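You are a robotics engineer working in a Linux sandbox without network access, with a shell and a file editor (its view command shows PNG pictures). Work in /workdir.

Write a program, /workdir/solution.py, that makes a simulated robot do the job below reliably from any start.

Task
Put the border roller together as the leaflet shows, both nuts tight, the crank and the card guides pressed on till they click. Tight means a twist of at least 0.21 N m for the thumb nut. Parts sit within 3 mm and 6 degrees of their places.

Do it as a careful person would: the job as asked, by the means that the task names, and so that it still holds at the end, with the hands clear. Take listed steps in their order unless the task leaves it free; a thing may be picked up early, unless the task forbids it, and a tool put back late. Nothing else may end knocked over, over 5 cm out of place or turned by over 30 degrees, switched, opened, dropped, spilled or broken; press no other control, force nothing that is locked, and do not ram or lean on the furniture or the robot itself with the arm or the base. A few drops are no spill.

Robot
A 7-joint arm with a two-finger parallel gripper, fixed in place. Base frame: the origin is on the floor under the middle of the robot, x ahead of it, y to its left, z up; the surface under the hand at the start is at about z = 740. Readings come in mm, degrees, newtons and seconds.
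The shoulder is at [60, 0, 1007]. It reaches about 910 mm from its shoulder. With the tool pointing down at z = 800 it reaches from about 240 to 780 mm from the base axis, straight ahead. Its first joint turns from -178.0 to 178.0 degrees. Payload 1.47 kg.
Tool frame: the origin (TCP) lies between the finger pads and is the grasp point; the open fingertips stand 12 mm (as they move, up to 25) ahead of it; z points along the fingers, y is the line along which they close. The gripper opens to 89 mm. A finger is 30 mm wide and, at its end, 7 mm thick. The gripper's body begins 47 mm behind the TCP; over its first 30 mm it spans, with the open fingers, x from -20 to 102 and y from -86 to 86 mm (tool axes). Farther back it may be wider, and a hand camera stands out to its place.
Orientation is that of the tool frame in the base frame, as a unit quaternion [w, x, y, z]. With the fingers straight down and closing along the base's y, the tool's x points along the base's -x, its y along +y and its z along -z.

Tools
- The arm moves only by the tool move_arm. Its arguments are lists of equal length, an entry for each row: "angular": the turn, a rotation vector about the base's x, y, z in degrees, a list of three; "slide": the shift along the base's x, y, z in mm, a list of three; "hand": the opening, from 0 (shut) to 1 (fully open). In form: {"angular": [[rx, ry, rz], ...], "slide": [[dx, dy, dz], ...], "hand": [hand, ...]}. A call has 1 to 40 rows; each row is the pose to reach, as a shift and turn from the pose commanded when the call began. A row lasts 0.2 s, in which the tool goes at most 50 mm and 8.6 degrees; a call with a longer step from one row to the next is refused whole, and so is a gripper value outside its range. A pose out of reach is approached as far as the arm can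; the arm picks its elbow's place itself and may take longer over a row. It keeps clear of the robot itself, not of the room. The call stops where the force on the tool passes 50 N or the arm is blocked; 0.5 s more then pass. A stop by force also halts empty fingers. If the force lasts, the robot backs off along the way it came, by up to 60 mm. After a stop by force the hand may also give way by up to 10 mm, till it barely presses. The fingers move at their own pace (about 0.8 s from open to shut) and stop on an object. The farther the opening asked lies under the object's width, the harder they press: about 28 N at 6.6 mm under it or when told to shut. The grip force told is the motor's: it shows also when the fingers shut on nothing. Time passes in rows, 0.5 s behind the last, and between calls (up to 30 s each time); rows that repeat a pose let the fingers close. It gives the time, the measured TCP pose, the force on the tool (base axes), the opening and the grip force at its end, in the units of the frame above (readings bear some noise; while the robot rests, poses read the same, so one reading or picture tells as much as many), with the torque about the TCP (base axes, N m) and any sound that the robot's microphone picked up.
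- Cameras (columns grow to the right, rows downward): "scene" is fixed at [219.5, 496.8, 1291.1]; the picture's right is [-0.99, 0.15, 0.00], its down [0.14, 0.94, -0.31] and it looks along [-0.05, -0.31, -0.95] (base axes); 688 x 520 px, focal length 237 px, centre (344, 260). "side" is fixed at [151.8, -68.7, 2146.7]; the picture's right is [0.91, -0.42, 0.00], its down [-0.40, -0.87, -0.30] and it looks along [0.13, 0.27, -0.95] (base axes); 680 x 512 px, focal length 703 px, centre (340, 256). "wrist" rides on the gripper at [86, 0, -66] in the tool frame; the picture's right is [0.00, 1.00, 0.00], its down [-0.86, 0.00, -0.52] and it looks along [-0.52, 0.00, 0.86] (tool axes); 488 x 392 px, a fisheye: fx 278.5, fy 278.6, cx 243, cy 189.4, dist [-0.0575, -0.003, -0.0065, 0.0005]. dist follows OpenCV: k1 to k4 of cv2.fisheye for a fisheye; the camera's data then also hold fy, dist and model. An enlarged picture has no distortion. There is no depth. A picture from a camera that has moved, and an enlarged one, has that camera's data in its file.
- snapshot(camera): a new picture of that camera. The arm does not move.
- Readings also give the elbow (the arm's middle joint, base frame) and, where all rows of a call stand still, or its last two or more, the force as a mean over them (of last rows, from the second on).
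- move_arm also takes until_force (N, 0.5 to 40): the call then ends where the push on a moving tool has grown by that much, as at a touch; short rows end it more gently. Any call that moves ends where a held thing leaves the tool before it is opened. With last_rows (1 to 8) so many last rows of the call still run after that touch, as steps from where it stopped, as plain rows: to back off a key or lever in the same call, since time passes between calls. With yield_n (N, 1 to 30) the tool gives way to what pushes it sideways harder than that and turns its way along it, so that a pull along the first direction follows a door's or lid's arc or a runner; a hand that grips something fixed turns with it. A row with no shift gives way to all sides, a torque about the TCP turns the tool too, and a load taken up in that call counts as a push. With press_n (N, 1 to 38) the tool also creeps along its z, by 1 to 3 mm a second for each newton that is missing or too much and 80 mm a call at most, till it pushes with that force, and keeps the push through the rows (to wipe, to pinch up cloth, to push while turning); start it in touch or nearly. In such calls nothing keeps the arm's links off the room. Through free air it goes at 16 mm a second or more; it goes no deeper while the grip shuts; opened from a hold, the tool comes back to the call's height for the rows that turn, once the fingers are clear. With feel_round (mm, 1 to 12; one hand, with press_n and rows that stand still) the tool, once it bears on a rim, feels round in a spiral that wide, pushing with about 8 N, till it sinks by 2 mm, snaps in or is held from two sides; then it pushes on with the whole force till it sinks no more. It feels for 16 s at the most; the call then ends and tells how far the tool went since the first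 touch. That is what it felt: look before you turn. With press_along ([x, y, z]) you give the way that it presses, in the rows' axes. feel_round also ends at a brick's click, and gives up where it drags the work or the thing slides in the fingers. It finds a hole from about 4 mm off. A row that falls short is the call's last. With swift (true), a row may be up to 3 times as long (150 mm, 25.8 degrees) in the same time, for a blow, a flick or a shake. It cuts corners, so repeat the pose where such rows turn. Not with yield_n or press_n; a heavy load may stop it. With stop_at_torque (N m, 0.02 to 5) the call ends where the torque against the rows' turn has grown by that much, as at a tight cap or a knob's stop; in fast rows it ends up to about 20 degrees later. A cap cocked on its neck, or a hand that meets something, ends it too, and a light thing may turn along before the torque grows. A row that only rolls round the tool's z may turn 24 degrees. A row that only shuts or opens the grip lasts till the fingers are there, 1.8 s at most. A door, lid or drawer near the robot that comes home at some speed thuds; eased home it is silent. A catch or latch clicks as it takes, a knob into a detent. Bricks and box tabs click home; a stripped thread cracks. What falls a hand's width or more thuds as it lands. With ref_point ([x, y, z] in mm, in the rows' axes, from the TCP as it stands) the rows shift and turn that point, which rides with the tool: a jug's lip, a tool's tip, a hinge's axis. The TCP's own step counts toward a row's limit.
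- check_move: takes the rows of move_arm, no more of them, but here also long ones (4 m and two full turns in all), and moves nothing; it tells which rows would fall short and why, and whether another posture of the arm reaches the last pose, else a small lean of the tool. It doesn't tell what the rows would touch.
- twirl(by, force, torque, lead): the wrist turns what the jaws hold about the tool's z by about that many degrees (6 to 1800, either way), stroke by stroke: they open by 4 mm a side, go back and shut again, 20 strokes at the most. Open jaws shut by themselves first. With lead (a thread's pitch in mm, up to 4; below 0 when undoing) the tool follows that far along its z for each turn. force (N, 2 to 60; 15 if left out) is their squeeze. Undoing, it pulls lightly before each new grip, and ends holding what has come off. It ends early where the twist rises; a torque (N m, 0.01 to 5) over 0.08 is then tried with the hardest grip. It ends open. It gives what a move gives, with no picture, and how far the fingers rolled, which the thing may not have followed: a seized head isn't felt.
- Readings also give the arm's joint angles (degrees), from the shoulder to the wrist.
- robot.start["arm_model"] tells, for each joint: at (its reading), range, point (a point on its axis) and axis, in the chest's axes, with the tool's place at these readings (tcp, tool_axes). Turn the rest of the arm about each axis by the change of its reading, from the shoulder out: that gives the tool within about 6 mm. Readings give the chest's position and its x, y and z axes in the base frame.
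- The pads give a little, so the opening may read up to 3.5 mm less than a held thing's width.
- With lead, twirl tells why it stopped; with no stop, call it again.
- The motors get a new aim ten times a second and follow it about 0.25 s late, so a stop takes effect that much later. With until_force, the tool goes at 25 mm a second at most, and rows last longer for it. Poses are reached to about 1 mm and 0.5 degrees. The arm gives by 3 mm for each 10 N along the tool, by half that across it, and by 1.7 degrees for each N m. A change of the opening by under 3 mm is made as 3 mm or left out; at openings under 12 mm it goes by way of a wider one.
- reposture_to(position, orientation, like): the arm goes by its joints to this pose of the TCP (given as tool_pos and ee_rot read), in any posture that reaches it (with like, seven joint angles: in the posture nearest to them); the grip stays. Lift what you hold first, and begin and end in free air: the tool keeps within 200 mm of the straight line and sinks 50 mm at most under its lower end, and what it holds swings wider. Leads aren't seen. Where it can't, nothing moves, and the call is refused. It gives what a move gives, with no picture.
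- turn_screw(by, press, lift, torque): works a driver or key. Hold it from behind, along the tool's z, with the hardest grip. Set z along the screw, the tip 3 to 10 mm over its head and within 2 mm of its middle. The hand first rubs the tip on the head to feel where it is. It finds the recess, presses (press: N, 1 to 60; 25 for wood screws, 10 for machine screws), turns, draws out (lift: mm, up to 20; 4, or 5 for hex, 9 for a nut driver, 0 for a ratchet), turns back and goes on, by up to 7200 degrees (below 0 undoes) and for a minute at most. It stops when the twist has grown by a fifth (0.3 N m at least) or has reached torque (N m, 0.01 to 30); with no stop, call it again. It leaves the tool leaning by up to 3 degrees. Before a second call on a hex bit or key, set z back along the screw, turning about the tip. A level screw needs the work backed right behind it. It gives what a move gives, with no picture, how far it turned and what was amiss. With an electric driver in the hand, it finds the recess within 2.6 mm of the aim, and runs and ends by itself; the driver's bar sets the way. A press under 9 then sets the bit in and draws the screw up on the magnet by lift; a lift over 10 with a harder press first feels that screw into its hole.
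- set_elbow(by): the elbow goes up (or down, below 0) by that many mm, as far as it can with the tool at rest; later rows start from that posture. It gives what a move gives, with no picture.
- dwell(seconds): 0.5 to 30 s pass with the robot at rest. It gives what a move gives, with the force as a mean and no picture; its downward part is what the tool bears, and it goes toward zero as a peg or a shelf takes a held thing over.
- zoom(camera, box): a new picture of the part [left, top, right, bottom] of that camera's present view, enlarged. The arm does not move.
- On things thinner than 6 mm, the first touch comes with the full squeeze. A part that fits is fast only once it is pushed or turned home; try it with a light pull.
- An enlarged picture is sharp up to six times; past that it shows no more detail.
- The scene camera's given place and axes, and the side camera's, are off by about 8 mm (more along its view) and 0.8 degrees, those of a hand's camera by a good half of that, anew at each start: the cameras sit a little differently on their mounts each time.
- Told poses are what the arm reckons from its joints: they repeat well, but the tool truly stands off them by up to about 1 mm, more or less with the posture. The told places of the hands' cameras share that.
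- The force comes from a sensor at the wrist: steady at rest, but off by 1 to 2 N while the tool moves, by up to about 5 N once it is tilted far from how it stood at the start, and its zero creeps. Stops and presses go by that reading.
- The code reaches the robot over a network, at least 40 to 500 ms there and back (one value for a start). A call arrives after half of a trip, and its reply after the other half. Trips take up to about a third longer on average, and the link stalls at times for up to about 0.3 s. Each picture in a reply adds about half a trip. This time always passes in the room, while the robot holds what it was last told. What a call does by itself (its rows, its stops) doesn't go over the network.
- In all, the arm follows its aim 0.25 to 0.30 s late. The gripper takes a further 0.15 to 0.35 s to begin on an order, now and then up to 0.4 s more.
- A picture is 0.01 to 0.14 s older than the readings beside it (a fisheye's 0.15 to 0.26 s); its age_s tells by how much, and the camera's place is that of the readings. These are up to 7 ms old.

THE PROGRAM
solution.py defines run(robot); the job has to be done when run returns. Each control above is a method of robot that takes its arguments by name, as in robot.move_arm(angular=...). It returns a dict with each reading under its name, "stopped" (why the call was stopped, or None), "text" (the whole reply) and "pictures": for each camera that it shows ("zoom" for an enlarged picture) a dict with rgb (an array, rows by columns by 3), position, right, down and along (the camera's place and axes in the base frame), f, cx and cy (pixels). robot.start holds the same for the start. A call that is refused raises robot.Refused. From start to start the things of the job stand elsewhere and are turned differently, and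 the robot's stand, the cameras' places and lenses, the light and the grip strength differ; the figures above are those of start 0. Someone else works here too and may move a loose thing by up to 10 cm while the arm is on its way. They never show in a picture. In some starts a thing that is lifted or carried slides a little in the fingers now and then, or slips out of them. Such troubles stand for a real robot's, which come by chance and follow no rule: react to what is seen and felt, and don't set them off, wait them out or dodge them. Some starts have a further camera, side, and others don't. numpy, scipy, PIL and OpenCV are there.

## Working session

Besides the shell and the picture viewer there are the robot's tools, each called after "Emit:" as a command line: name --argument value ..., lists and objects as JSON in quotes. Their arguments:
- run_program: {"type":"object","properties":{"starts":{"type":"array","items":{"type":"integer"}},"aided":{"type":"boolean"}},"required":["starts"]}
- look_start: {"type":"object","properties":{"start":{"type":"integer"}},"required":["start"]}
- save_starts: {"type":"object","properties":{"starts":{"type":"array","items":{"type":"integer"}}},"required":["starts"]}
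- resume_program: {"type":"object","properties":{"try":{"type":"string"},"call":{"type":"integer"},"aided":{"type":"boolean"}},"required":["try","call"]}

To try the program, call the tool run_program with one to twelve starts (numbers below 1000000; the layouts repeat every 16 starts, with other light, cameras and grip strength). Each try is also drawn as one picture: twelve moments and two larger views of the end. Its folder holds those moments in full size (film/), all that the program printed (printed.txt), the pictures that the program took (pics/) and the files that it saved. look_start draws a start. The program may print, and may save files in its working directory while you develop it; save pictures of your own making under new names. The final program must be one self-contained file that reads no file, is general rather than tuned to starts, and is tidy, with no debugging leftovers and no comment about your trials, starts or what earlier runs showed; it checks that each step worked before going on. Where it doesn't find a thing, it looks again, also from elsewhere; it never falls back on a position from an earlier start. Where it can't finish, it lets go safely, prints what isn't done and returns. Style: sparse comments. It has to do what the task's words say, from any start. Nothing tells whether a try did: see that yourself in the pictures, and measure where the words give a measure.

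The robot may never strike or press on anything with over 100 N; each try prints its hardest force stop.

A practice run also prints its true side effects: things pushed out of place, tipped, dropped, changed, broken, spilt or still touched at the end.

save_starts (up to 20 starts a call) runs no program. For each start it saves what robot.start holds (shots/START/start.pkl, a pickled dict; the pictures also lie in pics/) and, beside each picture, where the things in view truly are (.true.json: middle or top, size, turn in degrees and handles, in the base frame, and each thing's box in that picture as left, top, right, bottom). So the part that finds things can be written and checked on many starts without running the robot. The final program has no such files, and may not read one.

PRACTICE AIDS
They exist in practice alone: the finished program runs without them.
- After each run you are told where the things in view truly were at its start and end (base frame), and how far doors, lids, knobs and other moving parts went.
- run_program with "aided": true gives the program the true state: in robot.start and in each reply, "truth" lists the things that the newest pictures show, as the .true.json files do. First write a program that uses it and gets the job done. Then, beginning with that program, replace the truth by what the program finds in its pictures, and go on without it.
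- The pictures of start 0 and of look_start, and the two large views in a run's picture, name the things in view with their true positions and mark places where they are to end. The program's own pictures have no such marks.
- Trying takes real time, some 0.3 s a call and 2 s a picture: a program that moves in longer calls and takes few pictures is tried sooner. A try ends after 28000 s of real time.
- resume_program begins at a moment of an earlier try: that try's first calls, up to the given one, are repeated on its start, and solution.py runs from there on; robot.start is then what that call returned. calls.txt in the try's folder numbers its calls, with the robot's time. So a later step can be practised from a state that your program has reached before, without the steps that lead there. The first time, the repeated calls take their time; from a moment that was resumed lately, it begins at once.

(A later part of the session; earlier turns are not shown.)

View /tmp/m.png

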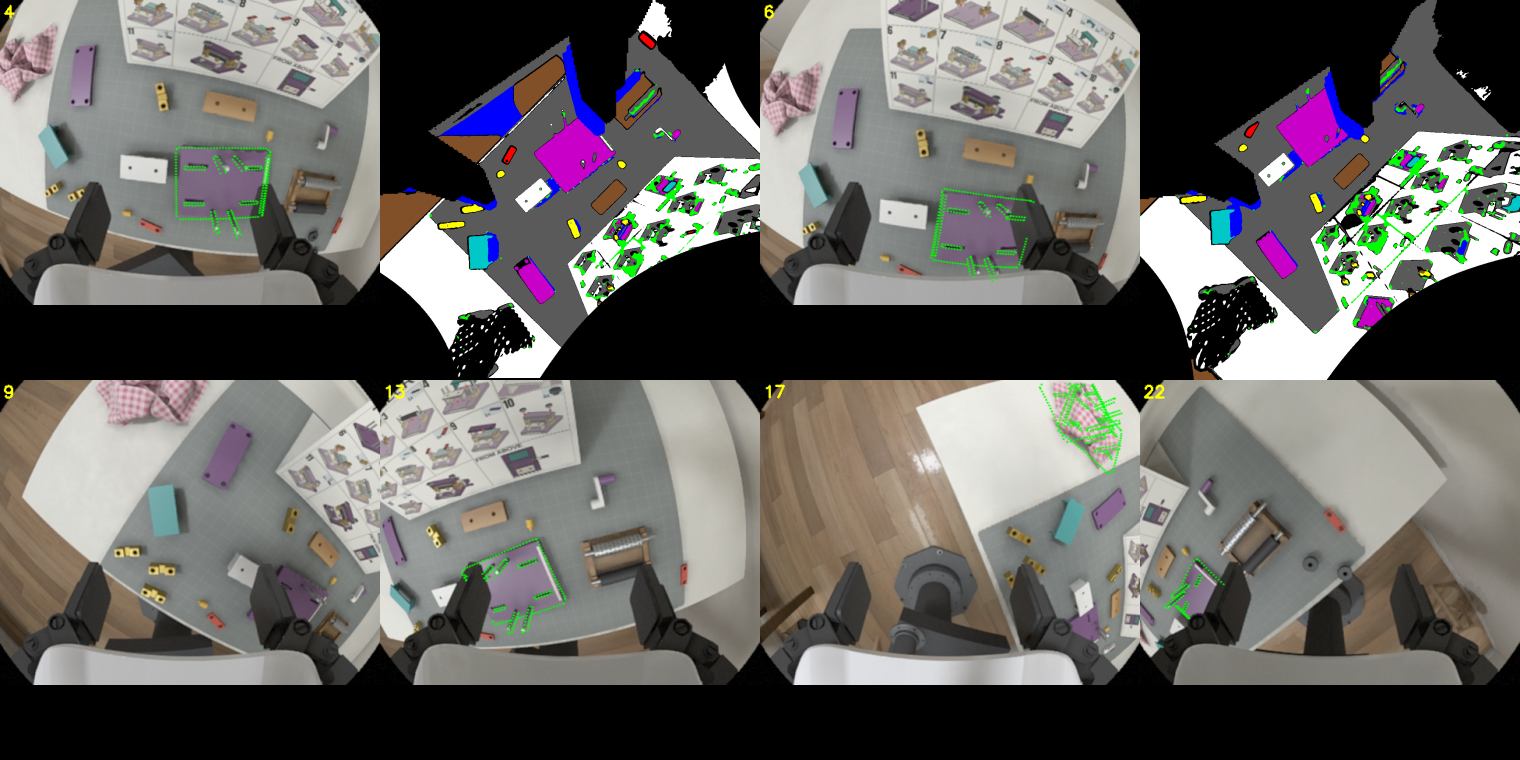

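```bash
cd /workdir/dev; ls; wc -l p*.py; cat p8_job.py
```

```text
H0.pkl
__pycache__
bench.py
bundle.py
check.py
dbg.py
dims.py
ed.py
fin.py
go.sh
lib0.py
mk.sh
mont.py
native.py
off.py
old_p8.txt
old_vis.py
p1_geom.py
p2_parts.py
p3_vis.py
p4_find.py
p5_arm.py
p6_bench.py
p7_hand.py
p8_job.py
plan.py
routes.py
t_1.py
t_2.py
t_3.py
t_collect.py
t_grip.py
t_survey.py
truth.pkl
tum.py
tune.py
   222 p1_geom.py
   229 p2_parts.py
   222 p3_vis.py
   249 p4_find.py
   205 p5_arm.py
   311 p6_bench.py
   458 p7_hand.py
   332 p8_job.py
    46 plan.py
  2274 total
# ---------------------------------------------------------------- the job

TWIST, PITCH = 0.28, 1.25


@dataclass
class Step:
    """A part and its pose on the base.

    entry: how far short of that pose it first meets anything.
    proud: how far short of it the part stands before it is pressed or screwed home.
    """
    kind: Kind
    place: np.ndarray
    entry: float
    proud: float = 0.0

    @property
    def way(self):
        return X if self.kind is CRANK else Z

    def poses(self):
        """The poses, all as good as each other, that the fingers can bring the part to."""
        T = shifted(self.place, self.proud * self.way)
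        return [T @ turn(X, 90 * side) for side in SIDES] if self.kind is CRANK else self.kind.variants(T)


def on_posts(kind, x, y, z, proud=0.0):
    return Step(kind, pose((x, y, z)), POST_TOP - z - proud, proud)


UPPER, LID, AXLE = DECK + BLOCK, DECK + 2 * BLOCK, NOTCH + 5.7
STEPS = [
    *(on_posts(BLOCKS, i * POST_X, 0, DECK) for i in SIDES),
    Step(PLAIN, pose((0, 0, DECK + AXLE)), 12),
    *(Step(kind, pose((0, j * 54, DECK - SLOT)), SLOT) for kind, j in ((FEED, -1), (EXIT, 1))),
    *(Step(GUIDES, pose((x, -54, DECK - SLOT + TABLE)), 3, 2.7) for x, _ in GUIDE_HOLES),
    *(on_posts(BLOCKS, i * POST_X, 0, UPPER) for i in SIDES),
    Step(DOTTED, pose((0, 0, UPPER + AXLE)), 12),
    *(on_posts(PADS, i * POST_X, 0, LID) for i in SIDES),
    on_posts(TOP, 0, 0, LID + PAD),
    *(on_posts(NUTS, i * POST_X, i * POST_Y, LID + PAD + BRIDGE, 8) for i in SIDES),
    Step(CRANK, pose((65, 0, UPPER + AXLE), rot(X, -90)), 16)]


class Job(Handler):
    def __init__(self, robot):
        super().__init__(robot)
        self.brought = self.kept = False

    def way(self, step):
        return self.base[:3, :3] @ step.way

    def place_for(self, step, grip, width):
        """The easiest tool pose that mounts the part with this grip, and its cost."""
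        obstacles = self.obstacles()
        poses = [self.base @ T @ grip for T in step.poses() if (T @ grip)[2, 2] < 0]
        return self.easiest(poses, (0, 15, step.entry + 8, step.entry + 30),
                            lambda T: self.clear(T, width + 7, 0.3, obstacles))

    def play(self, kind):
        """How a mounted part stands off its place, in the base's axes."""
        place = next(T for mounted, T in self.mounted if mounted is kind)
        T = self.base @ place
        view = self.arm.view_of(apply(T, rect(86, 44, TABLE) if kind is FEED else along_x(rod(13, 40, 81))), 5)
        screens = [screen for screen in self.fixed() + self.in_hand() if screen[0] is not kind.shape]
        found, share = fit([view], kind.shape, T, (1.5, 1.5, 0.2, 0.1, 0.1, 0.7), 2.5, screens)
        log('play', round(share, 2), offset(T, found))
        note(kind, [view], found, 'play')
        return inv(self.base) @ found @ inv(place) if share > 0.4 else np.eye(4)

    def line_up(self, step, goal, aside):
        """Hold the part just short of its goal on the base; returns the tool pose that takes it there."""
        arm, spin = self.arm, step.kind.spin
        for _ in range(3):
            self.check_held()
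            if not self.check_base():
                raise Mishap('the base is not where it was')
            play = self.play(FEED) if step.kind is GUIDES else self.play(DOTTED) if step.kind is CRANK else np.eye(4)
            if spin is not None:
                R = (inv(self.base) @ arm.T @ self.held.T)[:3, :3]
                goal = pose(goal[:3, 3], swing(R @ spin, goal[:3, :3] @ spin) @ R)
            tool, way = self.base @ play @ goal @ inv(self.held.T), self.way(step)
            sight = (tool @ self.held.T)[:3, 3] - apply(tool, arm.mount[:3])
            tool = shifted(tool, aside * unit(sight - way * (sight @ way)))
            hover = shifted(tool, (step.entry + 6) * way)
            far, turned = apart(arm.T, hover)
            if turned > 25 or not self.clear(tool, arm.width, -0.8, self.fixed()):
                raise Mishap(f'the {step.kind.name} sits badly in the fingers')
            arm.settle(hover)
            if far < 4 and turned < 3:
                break
        return tool

    def bring(self, step):
        """Carry the part to just short of its place; returns the pose on the base that it is to take."""
        arm, way = self.arm, self.way(step)
        tool, _ = self.place_for(step, inv(self.held.T), arm.width)
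        if tool is None:
            raise Mishap(f'the {step.kind.name} sits badly in the fingers')
        hover = shifted(tool, (step.entry + 8) * way)
        above = max(0, self.floor + POST_TOP + 8 - self.held.kind.bottom(hover @ self.held.T))
        self.travel(shifted(hover, above * Z))
        if above > 1 and arm.feel(-above * Z, 6):
            raise Mishap('something is in the way')
        return inv(self.base) @ tool @ self.held.T

    def seat(self, step, goal):
        """Slide the part home, feeling for the way in where it catches."""
        arm = self.arm

        def short():
            return (arm.T[:3, 3] - tool[:3, 3]) @ way

        for aside in (0, 1.2, -1.2, 2.4, -2.4):
            tool, way = self.line_up(step, goal, aside), self.way(step)
            log('hover', aside, offset(tool, shifted(arm.T, -short() * way)))
            arm.feel(-(short() + (1 if step.kind is GUIDES else 3)) * way, 12)
            log('seat', short(), arm.force, arm.sounds)
            if short() > 1.2 and step.kind is GUIDES:
                arm.feel(-3 * way, 8, 1.5)
                log('again', short(), arm.force)
            elif short() > 2:
                arm.rows([arm.T] * 3, press_n=10, feel_round=2.5, press_along=(-way).tolist())
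                log('felt', short(), arm.force, said(arm.reading))
                if 2 < short() < step.entry - 2:
                    arm.feel(-(short() + 3) * way, 12)
                    log('on', short())
            if short() < (1.2 if step.kind is GUIDES else 2):
                if step.kind is CRANK and 'snap' not in arm.sounds and not arm.feel(-6 * way, 18, 1.5):
                    if 'snap' not in arm.sounds:
                        raise Mishap('the crank met no shaft')
                if arm.force @ way > 4:
                    arm.rows([shifted(arm.T, min(0.25 * arm.force @ way, 3) * way)] * 2)
                return
            arm.line(shifted(arm.T, (step.entry + 8 - short()) * way), 6)
        raise Mishap(f'the {step.kind.name} does not go into its place')

    def press(self, step):
        """Push a guide or the crank home with the shut fingers."""
        arm, way, T = self.arm, self.way(step), self.base @ step.place
        if step.kind is GUIDES:
            poses = [grip_pose(apply(T, 16 * Z), rot(Z, a) @ X, -Z, 0, 0) for a in range(0, 360, 15)]
        else:
            poses = [grip_pose(apply(T, 30 * X), side * way, -Z, 0, 5) for side in SIDES]
        obstacles, back = self.obstacles(), (step.entry + step.proud + 5) * way
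        poses = [shifted(P, back) for P in poses]
        start, _ = self.easiest(poses, (0, 40, 80), lambda P: self.clear(P, 0, 4, obstacles))
        if start is None:
            raise Mishap(f'there is no room to press the {step.kind.name}')
        self.travel(shifted(start, 80 * Z))
        arm.jaws(0)
        arm.go(start)
        arm.settle(start)
        for force in (10, 18, 26):
            arm.feel(-((arm.T[:3, 3] - start[:3, 3] + back) @ way + 10) * way, force, 2.5)
            short = (arm.T[:3, 3] - start[:3, 3] + back) @ way
            log('press', short, arm.sounds)
            if 'snap' in arm.sounds or short < -3:
                break
        arm.line(shifted(arm.T, 10 * way), 5)
        arm.rise(50)
        if 'snap' not in arm.sounds and not -1.5 < short < 1:
            raise Mishap(f'the {step.kind.name} did not click')

    def tighten(self, step):
        """Spin a nut down its post until the twist rises."""
        arm = self.arm
        grip, width = NUTS.grips[0]
        if self.held is None:
            tool, _ = self.place_for(step, grip, width)
            if tool is None:
                raise Mishap('there is no room to turn the thumb nut')
            self.travel(shifted(tool, 30 * Z), width + 12)
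            arm.settle(shifted(tool, 30 * Z))
            arm.feel(-33 * Z, 4)
        home = (self.base @ step.place @ grip)[2, 3]
        self.held = arm.gripped = stopped = None
        for _ in range(6):
            stopped = arm.call('twirl', by=1800, force=20, torque=TWIST, lead=PITCH)
            log('twirl', arm.T[2, 3] - home, said(arm.reading))
            if stopped or arm.T[2, 3] < home - 6:
                break
        arm.opening = arm.width / FULL_WIDTH
        self.let_go(width + 14)
        self.check_base()
        if 'torque asked' not in (stopped or '') or not self.sits(step, near=True, home=True):
            raise Mishap('the thumb nut is not tight')

    def seen_at(self, step, view, lift):
        """The part's pose and the share of its edges found, sought at a distance short of its place."""
        kind, T = step.kind, self.base @ shifted(step.place, lift * step.way)
        starts = [T @ turn(X, a) for a in range(-90, 91, 15)] if kind is CRANK else [T]
        loose = (1.5, 1.5, 2.5, 3, 3, 3)
        return max((fit([view], kind.shape, P, loose, 3, self.fixed()) for P in starts), key=lambda f: f[1])

    def sits(self, step, near, home=False):
        """Whether the part is seen in its place, or ready to be pressed or screwed home."""
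        kind, T = step.kind, self.base @ step.place
        for yaw in ([None] if near else []) + [140, 230, 40]:
            if yaw is not None:
                self.arm.jaws(FULL_WIDTH)
                self.travel(self.vantage(kind.middle(T), 200, self.bearing(T[:3, 3]) + yaw, 55))
            view = self.arm.view_of(apply(T, kind.shape.vertices), 12)
            slack = 0 if home else step.entry - 4 if kind is CRANK else step.proud
            found, share = max((self.seen_at(step, view, lift) for lift in np.arange(0, slack + 2, 4)),
                               key=lambda f: f[1])
            off = apply(inv(self.base), found[:3, 3]) - step.place[:3, 3]
            off -= step.way * np.clip(off @ step.way, 0, slack)
            colour = self.shows_colour(view, kind, found)
            log('sits', yaw, share, colour, off, kind.miss(found, T)[1])
            note(kind, [view], found, 'sits')
            if kind is DOTTED and stub_contrast([view], found) <= max(1, stub_contrast([view], found @ turn(Z, 180))):
                log('stub', stub_contrast([view], found), stub_contrast([view], found @ turn(Z, 180)))
                continue
            outlined = share > (0.58 if kind in (DOTTED, CRANK) else 0.7)
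            coloured = colour > (0.24 if kind in (BLOCKS, CRANK) else 0.6)
            straight = kind is CRANK or kind.miss(found, T)[1] < 5 + slack
            if outlined and coloured and straight and np.linalg.norm(off) < 2.5:
                return True
        return False

    def mount(self, step):
        arm, kind, self.brought = self.arm, step.kind, False
        if self.held is None:
            self.fetch(kind, [self.place_for(step, *grip)[1] for grip in kind.grips])
        goal, self.brought = self.bring(step), True
        arm.sounds.clear()
        self.seat(step, goal)
        if kind is not NUTS:
            self.let_go(arm.width + 7)
            if 'snap' not in arm.sounds and not self.sits(step, near=True):
                raise Mishap(f'the {kind.name} is not in its place')

    def fasten(self, step):
        if step.kind is NUTS:
            self.tighten(step)
        elif step.kind in (GUIDES, CRANK) and 'snap' not in self.arm.sounds:
            self.press(step)

    def get_clear(self, step):
        """Draw back from whatever the hand was at, and see whether it still holds its part."""
        arm = self.arm
        arm.gripped = None
        if self.held:
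            width = arm.width
            arm.rows([arm.T] * 4)
            if min(width, arm.width) < self.held_width - min(6, self.held_width / 2):
                self.held = None
            elif step.kind is CRANK and reach(arm.T @ self.held.T, self.base @ step.place) < step.entry + 3:
                arm.feel((step.entry + 5) * self.way(step), 10)
        height = self.floor + POST_TOP + 70 - arm.T[2, 3]
        for _ in range(3):
            if height > 0 and arm.feel(height * Z, 15) and self.held:
                self.held = None
                arm.jaws(arm.width + 10)
            height = min(self.floor + POST_TOP + 68 - arm.T[2, 3], height)
        if self.held:
            arm.gripped = arm.width

    def recover(self, step):
        """Draw back and take stock; returns whether the step's part has come to its place anyhow."""
        arm = self.arm
        where = arm.T[:3, 3]
        self.get_clear(step)
        if not self.held:
            arm.jaws(FULL_WIDTH)
        self.refind_base()
        if self.held:
            self.kept, self.brought = self.brought and not self.kept, False
            if not self.kept:
                self.put_aside()
            return False
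        self.lost_at = where
        if self.brought and self.sits(step, near=False):
            return True
        self.look_round(where)
        if np.linalg.norm((where - self.base[:3, 3])[:2]) < 170:
            self.search_near(step.kind, self.base[:3, 3])
        return False

    def do(self, step):
        """One step of the leaflet, taken up again after mishaps."""
        self.arm.sounds.clear()
        self.searches, self.kept = 0, False
        for attempt in range(12):
            try:
                if not (attempt and self.recover(step)):
                    self.mount(step)
                self.fasten(step)
                self.mounted.append((step.kind, step.place))
                return
            except Mishap as mishap:
                log('MISHAP', mishap, [f.name for f in traceback.extract_tb(mishap.__traceback__)][1:])
                print(f'With the {step.kind.name}: {mishap}.')
        raise Stuck(f'the {step.kind.name} could not be mounted')

    def get_ready(self):
        for attempt in range(4):
            try:
                return self.survey(self.calibrate(attempt))
            except Mishap as mishap:
                log('MISHAP', mishap)
                print(f'Looking over the bench: {mishap}.')
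                self.arm.rise(self.floor + 200 - self.arm.T[2, 3])
        raise Stuck('the bench could not be measured')

    def withdraw(self):
        """Leave the hand empty and well over the bench."""
        arm = self.arm
        if self.held:
            try:
                self.get_clear(STEPS[len(self.mounted)])
                if self.held:
                    self.put_aside()
            except Mishap:
                arm.gripped = None
                arm.feel(-250 * Z, 3)
                self.let_go(arm.width + 10)
        arm.rise(self.floor + 220 - arm.T[2, 3])


def run(robot):
    job = Job(robot)
    try:
        job.get_ready()
        for step in STEPS:
            job.do(step)
        print('The border roller is assembled.')
    except Exception as trouble:
        print(f'Stopped: {trouble}. Not done:', ', '.join(step.kind.name for step in STEPS[len(job.mounted):]))
    job.withdraw()
```

```bash
cd /workdir/dev; cat p4_find.py; cat /tmp/r4.py /tmp/r5.py
```

```text
# ---------------------------------------------------------------- finding parts by their colour

def disc(radius):
    return cv2.getStructuringElement(cv2.MORPH_ELLIPSE, (2 * radius + 1,) * 2)


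def closed(mask, radius):
    return cv2.morphologyEx(mask.astype(np.uint8), cv2.MORPH_CLOSE, disc(radius))


def mat_grey(pixels):
    """The colour of the mat: the darkest grey that is widespread."""
    pixels = pixels[np.ptp(pixels, axis=1) < 0.36 * pixels.max(1)]
    level = np.log(pixels.mean(1))
    for middle in np.arange(3.4, 5.5, 0.04):
        if np.sum(np.abs(level - middle) < 0.15) > 0.2 * len(level):
            return np.median(pixels[np.abs(level - middle - 0.15) < 0.3], axis=0)
    return np.full(3, 100, np.float32)


def colour_masks(smooth, seen, grey):
    """Sort pixels by their colour against the mat's."""
    h, s, v = cv2.split(cv2.cvtColor(smooth / grey, cv2.COLOR_RGB2HSV))
    lit = v > 0.22
    dy, dx = np.gradient(np.log(smooth.mean(2) + 25))
    (yy, xy), xx = np.gradient(dy), np.gradient(dx, axis=1)
    spots = np.clip((xx + yy) / 2 - np.hypot((xx - yy) / 2, xy) - 0.002, 0, 0.006) * ((s < 0.3) & (v > 0.4))
    spots = cv2.GaussianBlur(spots, (0, 0), 4)
    pits = cv2.GaussianBlur(v, (0, 0), 1.5)
    pits = (pits < 0.62 * cv2.morphologyEx(pits, cv2.MORPH_CLOSE, disc(7))).astype(np.uint8)
    plain = cv2.erode((((s < 0.25) | ~lit) & (v < 1.6)).astype(np.uint8), disc(8))
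    _, _, stats, centres = cv2.connectedComponentsWithStats(pits)
    knobs = np.zeros_like(pits)
    for (_, _, w, d, area), (x, y) in zip(stats[1:], centres[1:].round().astype(int)):
        if area > 20 and max(w, d) < 15 and plain[y, x]:
            cv2.circle(knobs, (x, y), 16, 1, -1)
    yellow = lit & (h > 33.5) & (h < 70) & (s > np.where(smooth.max(2) > 235, 0.24, 0.42))
    white, black = (s < 0.17) & (v > 1.55), (v < 0.58) & ((s < 0.25) | ~lit)
    masks = {
        'seen': seen,
        'knob': knobs > 0,
        'purple': lit & (h > 258) & (h < 322) & (s > 0.22),
        'lilac': lit & (h > 255) & (h < 335) & (s > np.where(v > 1.2, 0.07, 0.16)),
        'red': lit & ((h < 15) | (h > 352)) & (s > 0.55),
        'teal': lit & (h > 160) & (h < 210) & (s > 0.3),
        'aqua': lit & (h > 150) & (h < 215) & (s > np.where(v > 1.2, 0.12, 0.22)),
        'yellow': yellow,
        'brass': closed(yellow, 6),
        'wood': lit & (h > 12) & (h < 33.5) & (s > 0.35),
        'white': white,
        'ivory': closed(white, 5),
        'chalk': white & (np.hypot(dx, dy) < 0.008),
        'black': black,
        'soot': closed(black, 4),
        'mat': (s < 0.17) & (v > 0.55) & (v < 1.38),
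        'dotted': cv2.erode(spots, disc(3)) > max(4e-4, 3 * np.median(np.r_[spots[seen], 0]))}
    return {name: (mask & seen).astype(np.uint8) for name, mask in masks.items()}


class Chart:
    """A view redrawn on a level plane just over the floor, one pixel to the mm, and sorted by colour."""

    def __init__(self, view, floor, screens=()):
        self.view, self.floor, self.screens, self.height = view, floor, screens, floor + 10
        self.eye = view.frame[:3, 3]
        middle = view.onto(view.c, self.height)[:2]
        spread = view.onto(np.array(list(product((0, 0.5, 1), repeat=2))) * view.size, self.height)[:, :2]
        self.corner = np.maximum(spread.min(0), middle - 500).round()
        size = ((np.minimum(spread.max(0), middle + 500) - self.corner) // 4 * 4 + 4).astype(int)
        grid = self.place(np.dstack(np.meshgrid(np.arange(size[0]), np.arange(size[1]))))
        pixels, coarse = view.project(grid), grid[2::4, 2::4]
        hidden = view.blocked(coarse.reshape(-1, 3), screens).reshape(coarse.shape[:2]).astype(np.uint8)
        self.seen = view.shows(pixels) & (cv2.dilate(hidden, disc(1)).repeat(4, 0).repeat(4, 1) == 0)
        grain = np.linalg.norm([*middle, self.height] - self.eye) / view.f[0]
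        self.rgb = view.sample(cv2.GaussianBlur(view.rgb.astype(np.float32), (0, 0), 0.4 / grain), pixels)
        smooth = cv2.GaussianBlur(self.rgb, (0, 0), 1.0)
        self.grey = mat_grey(smooth[self.seen][::7] + 1)
        self.masks = colour_masks(smooth, self.seen, self.grey)

    def place(self, cells):
        return np.concatenate([cells + self.corner, np.full((*np.shape(cells)[:-1], 1), self.height)], -1)

    def cells(self, points):
        d = points - self.eye
        return self.eye[:2] + d[..., :2] * (self.height - self.eye[2]) / np.minimum(d[..., 2:], -1) - self.corner

    def shadow(self, shape, T, corner=(0, 0), size=None, depth=np.inf):
        """The pixels that a shape covers, or those of its corners that lie within a depth from its top."""
        mask = np.zeros(self.seen.shape if size is None else (size, size), np.uint8)
        lowest = apply(T, shape.vertices)[:, 2].max() - depth
        for solid in shape.solids:
            points = apply(T, solid)
            cells = self.cells(points[points[:, 2] > lowest]) - corner
            if len(cells):
                cv2.fillConvexPoly(mask, cv2.convexHull((cells * 16).astype(np.int32)), 1, shift=4)
        return mask

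    def room(self, colour, points):
        """How far a colour reaches round each of these points."""
        room = cv2.distanceTransform(np.pad(closed(self.masks[colour], 2), 1), cv2.DIST_L2, 3)
        cells = (self.cells(points).round().astype(int) + 1).clip(0, np.array(room.shape[::-1]) - 1)
        return room[cells[:, 1], cells[:, 0]]

    def showing(self, colours, points):
        """Which points lie on a line of sight that shows one of these colours."""
        mask = np.pad(closed(np.any([self.masks[colour] for colour in colours], axis=0), 2), 1)
        cells = (self.cells(points).round().astype(int) + 1).clip(0, np.array(mask.shape[::-1]) - 1)
        return mask[cells[..., 1], cells[..., 0]]

    def erase(self, colours, shape, T):
        for colour in colours:
            self.masks[colour] &= 1 - cv2.dilate(self.shadow(shape, T), disc(1))

    def holds(self, thing):
        """Whether all of a thing's place is in view."""
        cells = self.cells(apply(thing.T, thing.kind.shape.vertices)).round().astype(int)
        return ((cells >= 0) & (cells < self.seen.shape[::-1])).all() and self.seen[cells[:, 1], cells[:, 0]].all()

    def guesses(self, kind, signed, blob):
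        """Poses at rest whose outline suits a blob of colour, best first."""
        x, y, w, h = blob
        centre, half = np.array([x + w // 2, y + h // 2]), int(1.5 * kind.coloured.radius) + 10
        margin = half + 8
        window = np.pad(signed, margin + 1)[y:y + h + 2 * margin, x:x + w + 2 * margin]
        found, stride = [], 6 if kind.coloured.radius > 40 else 12
        for rest, R in enumerate(kind.rests):
            round_from_above = kind.spin is not None and abs(R[2] @ kind.spin) > 0.9
            for yaw in range(0, 1 if round_from_above else 180 if len(kind.twins) > 1 and not rest else 360, stride):
                T = kind.lying(rot(Z, yaw) @ R, [*(centre + self.corner), self.floor])
                T = shifted(T, [*(centre - self.cells(apply(T, kind.coloured.middle))), 0])
                inside = self.shadow(kind.coloured, T, centre - half, 2 * half + 1)
                rim = cv2.dilate(inside, disc(5)) - cv2.dilate(inside, disc(1))
                if kind is FEED and rest in (1, 2):  # in the shade, white is as grey as the mat
                    inside = self.shadow(kind.coloured, T, centre - half, 2 * half + 1, 12)
                stencil = (inside / max(inside.sum(), 1) - rim / max(rim.sum(), 1)).astype(np.float32) / 2
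                _, score, _, at = cv2.minMaxLoc(cv2.matchTemplate(window, stencil, cv2.TM_CCORR))
                shift = np.add(at, (x, y)) - 9 - centre
                shift = shift * (self.eye[2] - apply(T, kind.coloured.middle)[2]) / (self.eye[2] - self.height)
                found.append((score, rest, yaw, shifted(T, [*shift, 0])))
        found.sort(key=lambda g: -g[0] - 0.12 * (g[1] == 0))
        best = [next(guess for guess in found if guess[1] == 0)]
        for guess in found:
            if guess[0] > found[0][0] - 0.15 and all(
                    other[1] != guess[1] or abs(wrap(other[2] - guess[2])) > 40 for other in best):
                best.append(guess)
        return [(score, T) for score, _, _, T in best if score > 0.4][:6]

    def blobs(self, kind, mask):
        """Patches of colour, with their holes filled, that are of about this kind's size."""
        sizes = np.sort(kind.coloured.high - kind.coloured.low)
        (least, most), mask = np.array([0.15 if kind is FEED else 0.35, 21]) * sizes[0] * sizes[2], closed(mask, 1)
        outlines = cv2.findContours(mask, cv2.RETR_EXTERNAL, cv2.CHAIN_APPROX_SIMPLE)[0]
        if kind is BASE:
            outlines = [cv2.convexHull(outline) for outline in outlines]
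        for outline in outlines:
            if cv2.contourArea(outline) < most:
                cv2.drawContours(mask, [outline], 0, 1, -1)
        _, labels, stats, _ = cv2.connectedComponentsWithStats(cv2.morphologyEx(mask, cv2.MORPH_OPEN, disc(1)))
        return [labels == i for i in 1 + np.flatnonzero((stats[1:, 4] > least) & (stats[1:, 4] < most))]

    def find(self, kind, least=0.25):
        """The things of a kind that lie in view."""
        things, blobs = [], []
        for colour in kind.colour.split():
            blobs += [(blob, blob) for blob in self.blobs(kind, self.masks[colour])
                      if all((blob & other).sum() < 0.88 * (blob | other).sum() for other, _ in blobs)]
        while blobs:
            (blob, whole), fits = blobs.pop(), []
            signed = np.where(blob, 1, np.where(whole, 0.3, np.where(self.seen, -1, -0.2))).astype(np.float32)
            around = (cv2.dilate(whole.astype(np.uint8), disc(14)) > 0) & ~whole
            lifts = [0] + [CRADLE] * (kind in (PLAIN, DOTTED)) + [-MAT] * int(self.masks['mat'][around].mean() < 0.5)
            for (score, T), lift in product(self.guesses(kind, signed, cv2.boundingRect(blob.astype(np.uint8))), lifts):
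                ray = kind.middle(T) - self.eye
                T, share = fit([self.view], kind.shape, shifted(T, ray * lift / ray[2]), LYING, 5, self.screens)
                fits.append((share * score * (0.9 if kind.rest_of(T)[0] else 1), share, T))
            merit, share, T = max(fits, key=lambda f: f[0], default=(0, 0, None))
            if merit > 0.15 and kind.lookalikes():
                T, better = fit_part([self.view], kind, T, LYING, 4, self.screens)
                merit *= better / share
            if merit > least:
                things.append(Thing(kind, T, merit))
                rest = blob & (cv2.dilate(self.shadow(kind.shape, T), disc(3)) == 0)
                if rest.sum() < 0.9 * blob.sum():
                    blobs += [(part, whole) for part in self.blobs(kind, rest.astype(np.uint8))]
        return things

    def find_leaflet(self, origin, toward):
        """The leaflet's pose, from its white foot on the mat."""
        signed = np.pad((self.masks['white'].astype(np.float32) - self.masks['mat'])[1:-1, 1:-1], 1)
        stencil = np.full((14, 122), -1, np.float32)
        stencil[7:, 8:-8] = 1
        grid = np.dstack([*np.meshgrid(np.arange(-520.0, 520, 4), np.arange(300.0, 900, 4)), np.zeros((150, 260))])
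        found = []
        for yaw in np.arange(-50, 51, 1.5) + toward - 90:
            T = pose([*origin[:2], self.floor], rot(Z, yaw))
            match = cv2.matchTemplate(self.view.sample(signed, self.cells(apply(T, grid))), stencil, cv2.TM_CCORR)
            _, score, _, (i, j) = cv2.minMaxLoc(match)
            found.append((score / stencil.size, T @ pose(grid[j + 7, i + 61] - 2 * (X + Y))))
        score, T = max(found, key=lambda f: f[0])
        return T if score > 0.5 else None


def tumbled(charts, kind, centre, radius, obstacles):
    """Poses, at any tilt, that put a part where the charts agree on its colour; the likeliest first."""
    pitch, anchor = max(2.5, kind.coloured.radius / 13), kind.coloured.balls[0][0]
    span = np.arange(-radius, radius, pitch)
    grid = centre + np.stack(np.meshgrid(span, span, np.arange(0, 130, pitch), indexing='ij'), -1)
    votes = np.pad(np.mean([chart.showing(kind.colour.split(), grid) for chart in charts], axis=0), 30)
    places = np.argwhere(votes > 0.6)
    places = places[np.argsort(-uniform_filter(votes, 3)[tuple(places.T)])[:1500]]
    if not len(places):
        return []
    skin, strides = kind.coloured.skin, np.array(votes.strides) // votes.itemsize
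    skin, found = skin[np.linspace(0, len(skin) - 1, 60).astype(int)] - anchor, []
    for i, yaw in product(range(64), range(0, 360, 24)):
        R = rot(Z, yaw) @ rot(Y, np.degrees(np.arccos((i + 0.5) / 32 - 1))) @ rot(Z, 137.5 * i)
        score = votes.ravel()[(places @ strides)[:, None] + (skin @ R.T / pitch).round().astype(int) @ strides].mean(1)
        found.append((score.max(), pose(grid[tuple(places[score.argmax()] - 30)] - R @ anchor, R)))
    best = []
    for _, T in sorted(found, key=lambda f: -f[0]):
        if len(best) < (300 if kind is CRANK else 100) and kind.bottom(T) > centre[2] - 12 and (
                T[2, 2] > -0.1 or kind not in (PADS, TOP)) and not buried(kind, T, obstacles, 0.5) and all(
                (np.array(kind.miss(T, other)) > (8, 14)).any() for other in best):
            best.append(T)
    return best


def best_fits(views, kind, starts, screens):
    """Fits from many rough poses, and from round the better ones again; the best first."""
    fits = []
    for _ in range(3):
        fits += [fit(views, kind.shape, T, (6, 6, 6, 15, 15, 15), 6, screens) for T in starts]
        fits.sort(key=lambda f: -f[1])
        starts = [about(kind.middle(T), rot(axis, 14 * side)) @ T if turning else shifted(T, 7 * side * axis)
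                  for T, _ in fits[:4] for axis, side, turning in product(T[:3, :3].T, SIDES, (0, 1))]
    return fits


def touching(points, obstacles, margin):
    for shape, T in obstacles:
        near = points[((points - apply(T, shape.middle)) ** 2).sum(1) < (shape.radius + margin) ** 2]
        if len(near) and shape.touches(apply(inv(T), near), margin):
            return True
    return False


def buried(kind, T, obstacles, core):
    """Whether the core of a part, at that share of its size, runs into something."""
    return touching(kind.middle(T) * (1 - core) + apply(T, kind.shape.skin) * core, obstacles, -2)
import sys; sys.path.insert(0,'/workdir/dev')
from plan import *
r='039_start163'; b=at(r,12); V,_=views(r)
th=next(t for t in b.things if t.kind is TOP); ims=[]
for n in sorted(k for k in V if 492<k<515):
    v=V[n]; T,s=fit([v],TOP.shape,th.T,(6,6,.1,.2,.2,8),4,b.obstacles(th,False)); print(n,s,offset(th.T,T))
    ims.append(label(overlay(v,[(TOP.shape,T)]),n))
ims.append(label(overlay(V[sorted(k for k in V if 492<k<515)[1]],[]),'raw'))
sheet(ims[:3]+ims[-1:],4,380)
import sys; sys.path.insert(0,'/workdir/dev')
from plan import *
r='039_start160'; V,_=views(r); ims=[]
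st=pickle.load(open(f'/workdir/runs/{r}/start.pkl','rb')); arm=Arm(type('R',(),dict(start=st)))
for n in sorted(k for k in V if k<34):
    v=V[n]
    if v.dist is None: continue
    c=Chart(v,746); bs=c.find(BASE,0.1); first=heading(v.onto(v.c,746)-arm.kin.shoulder); L=c.find_leaflet(arm.kin.shoulder,first)
    print(n,[(round(t.merit,2),t.T[:2,3].round()) for t in bs],None if L is None else (L[:2,3].round(),heading(L[:,1])),round(first),c.grey)
    ims.append(label(overlay(v,[(BASE.shape,t.T) for t in bs]),n))
    if len(ims) in (1,3): ims.append(maskpic(c))
sheet(ims[:8],4,380)
```

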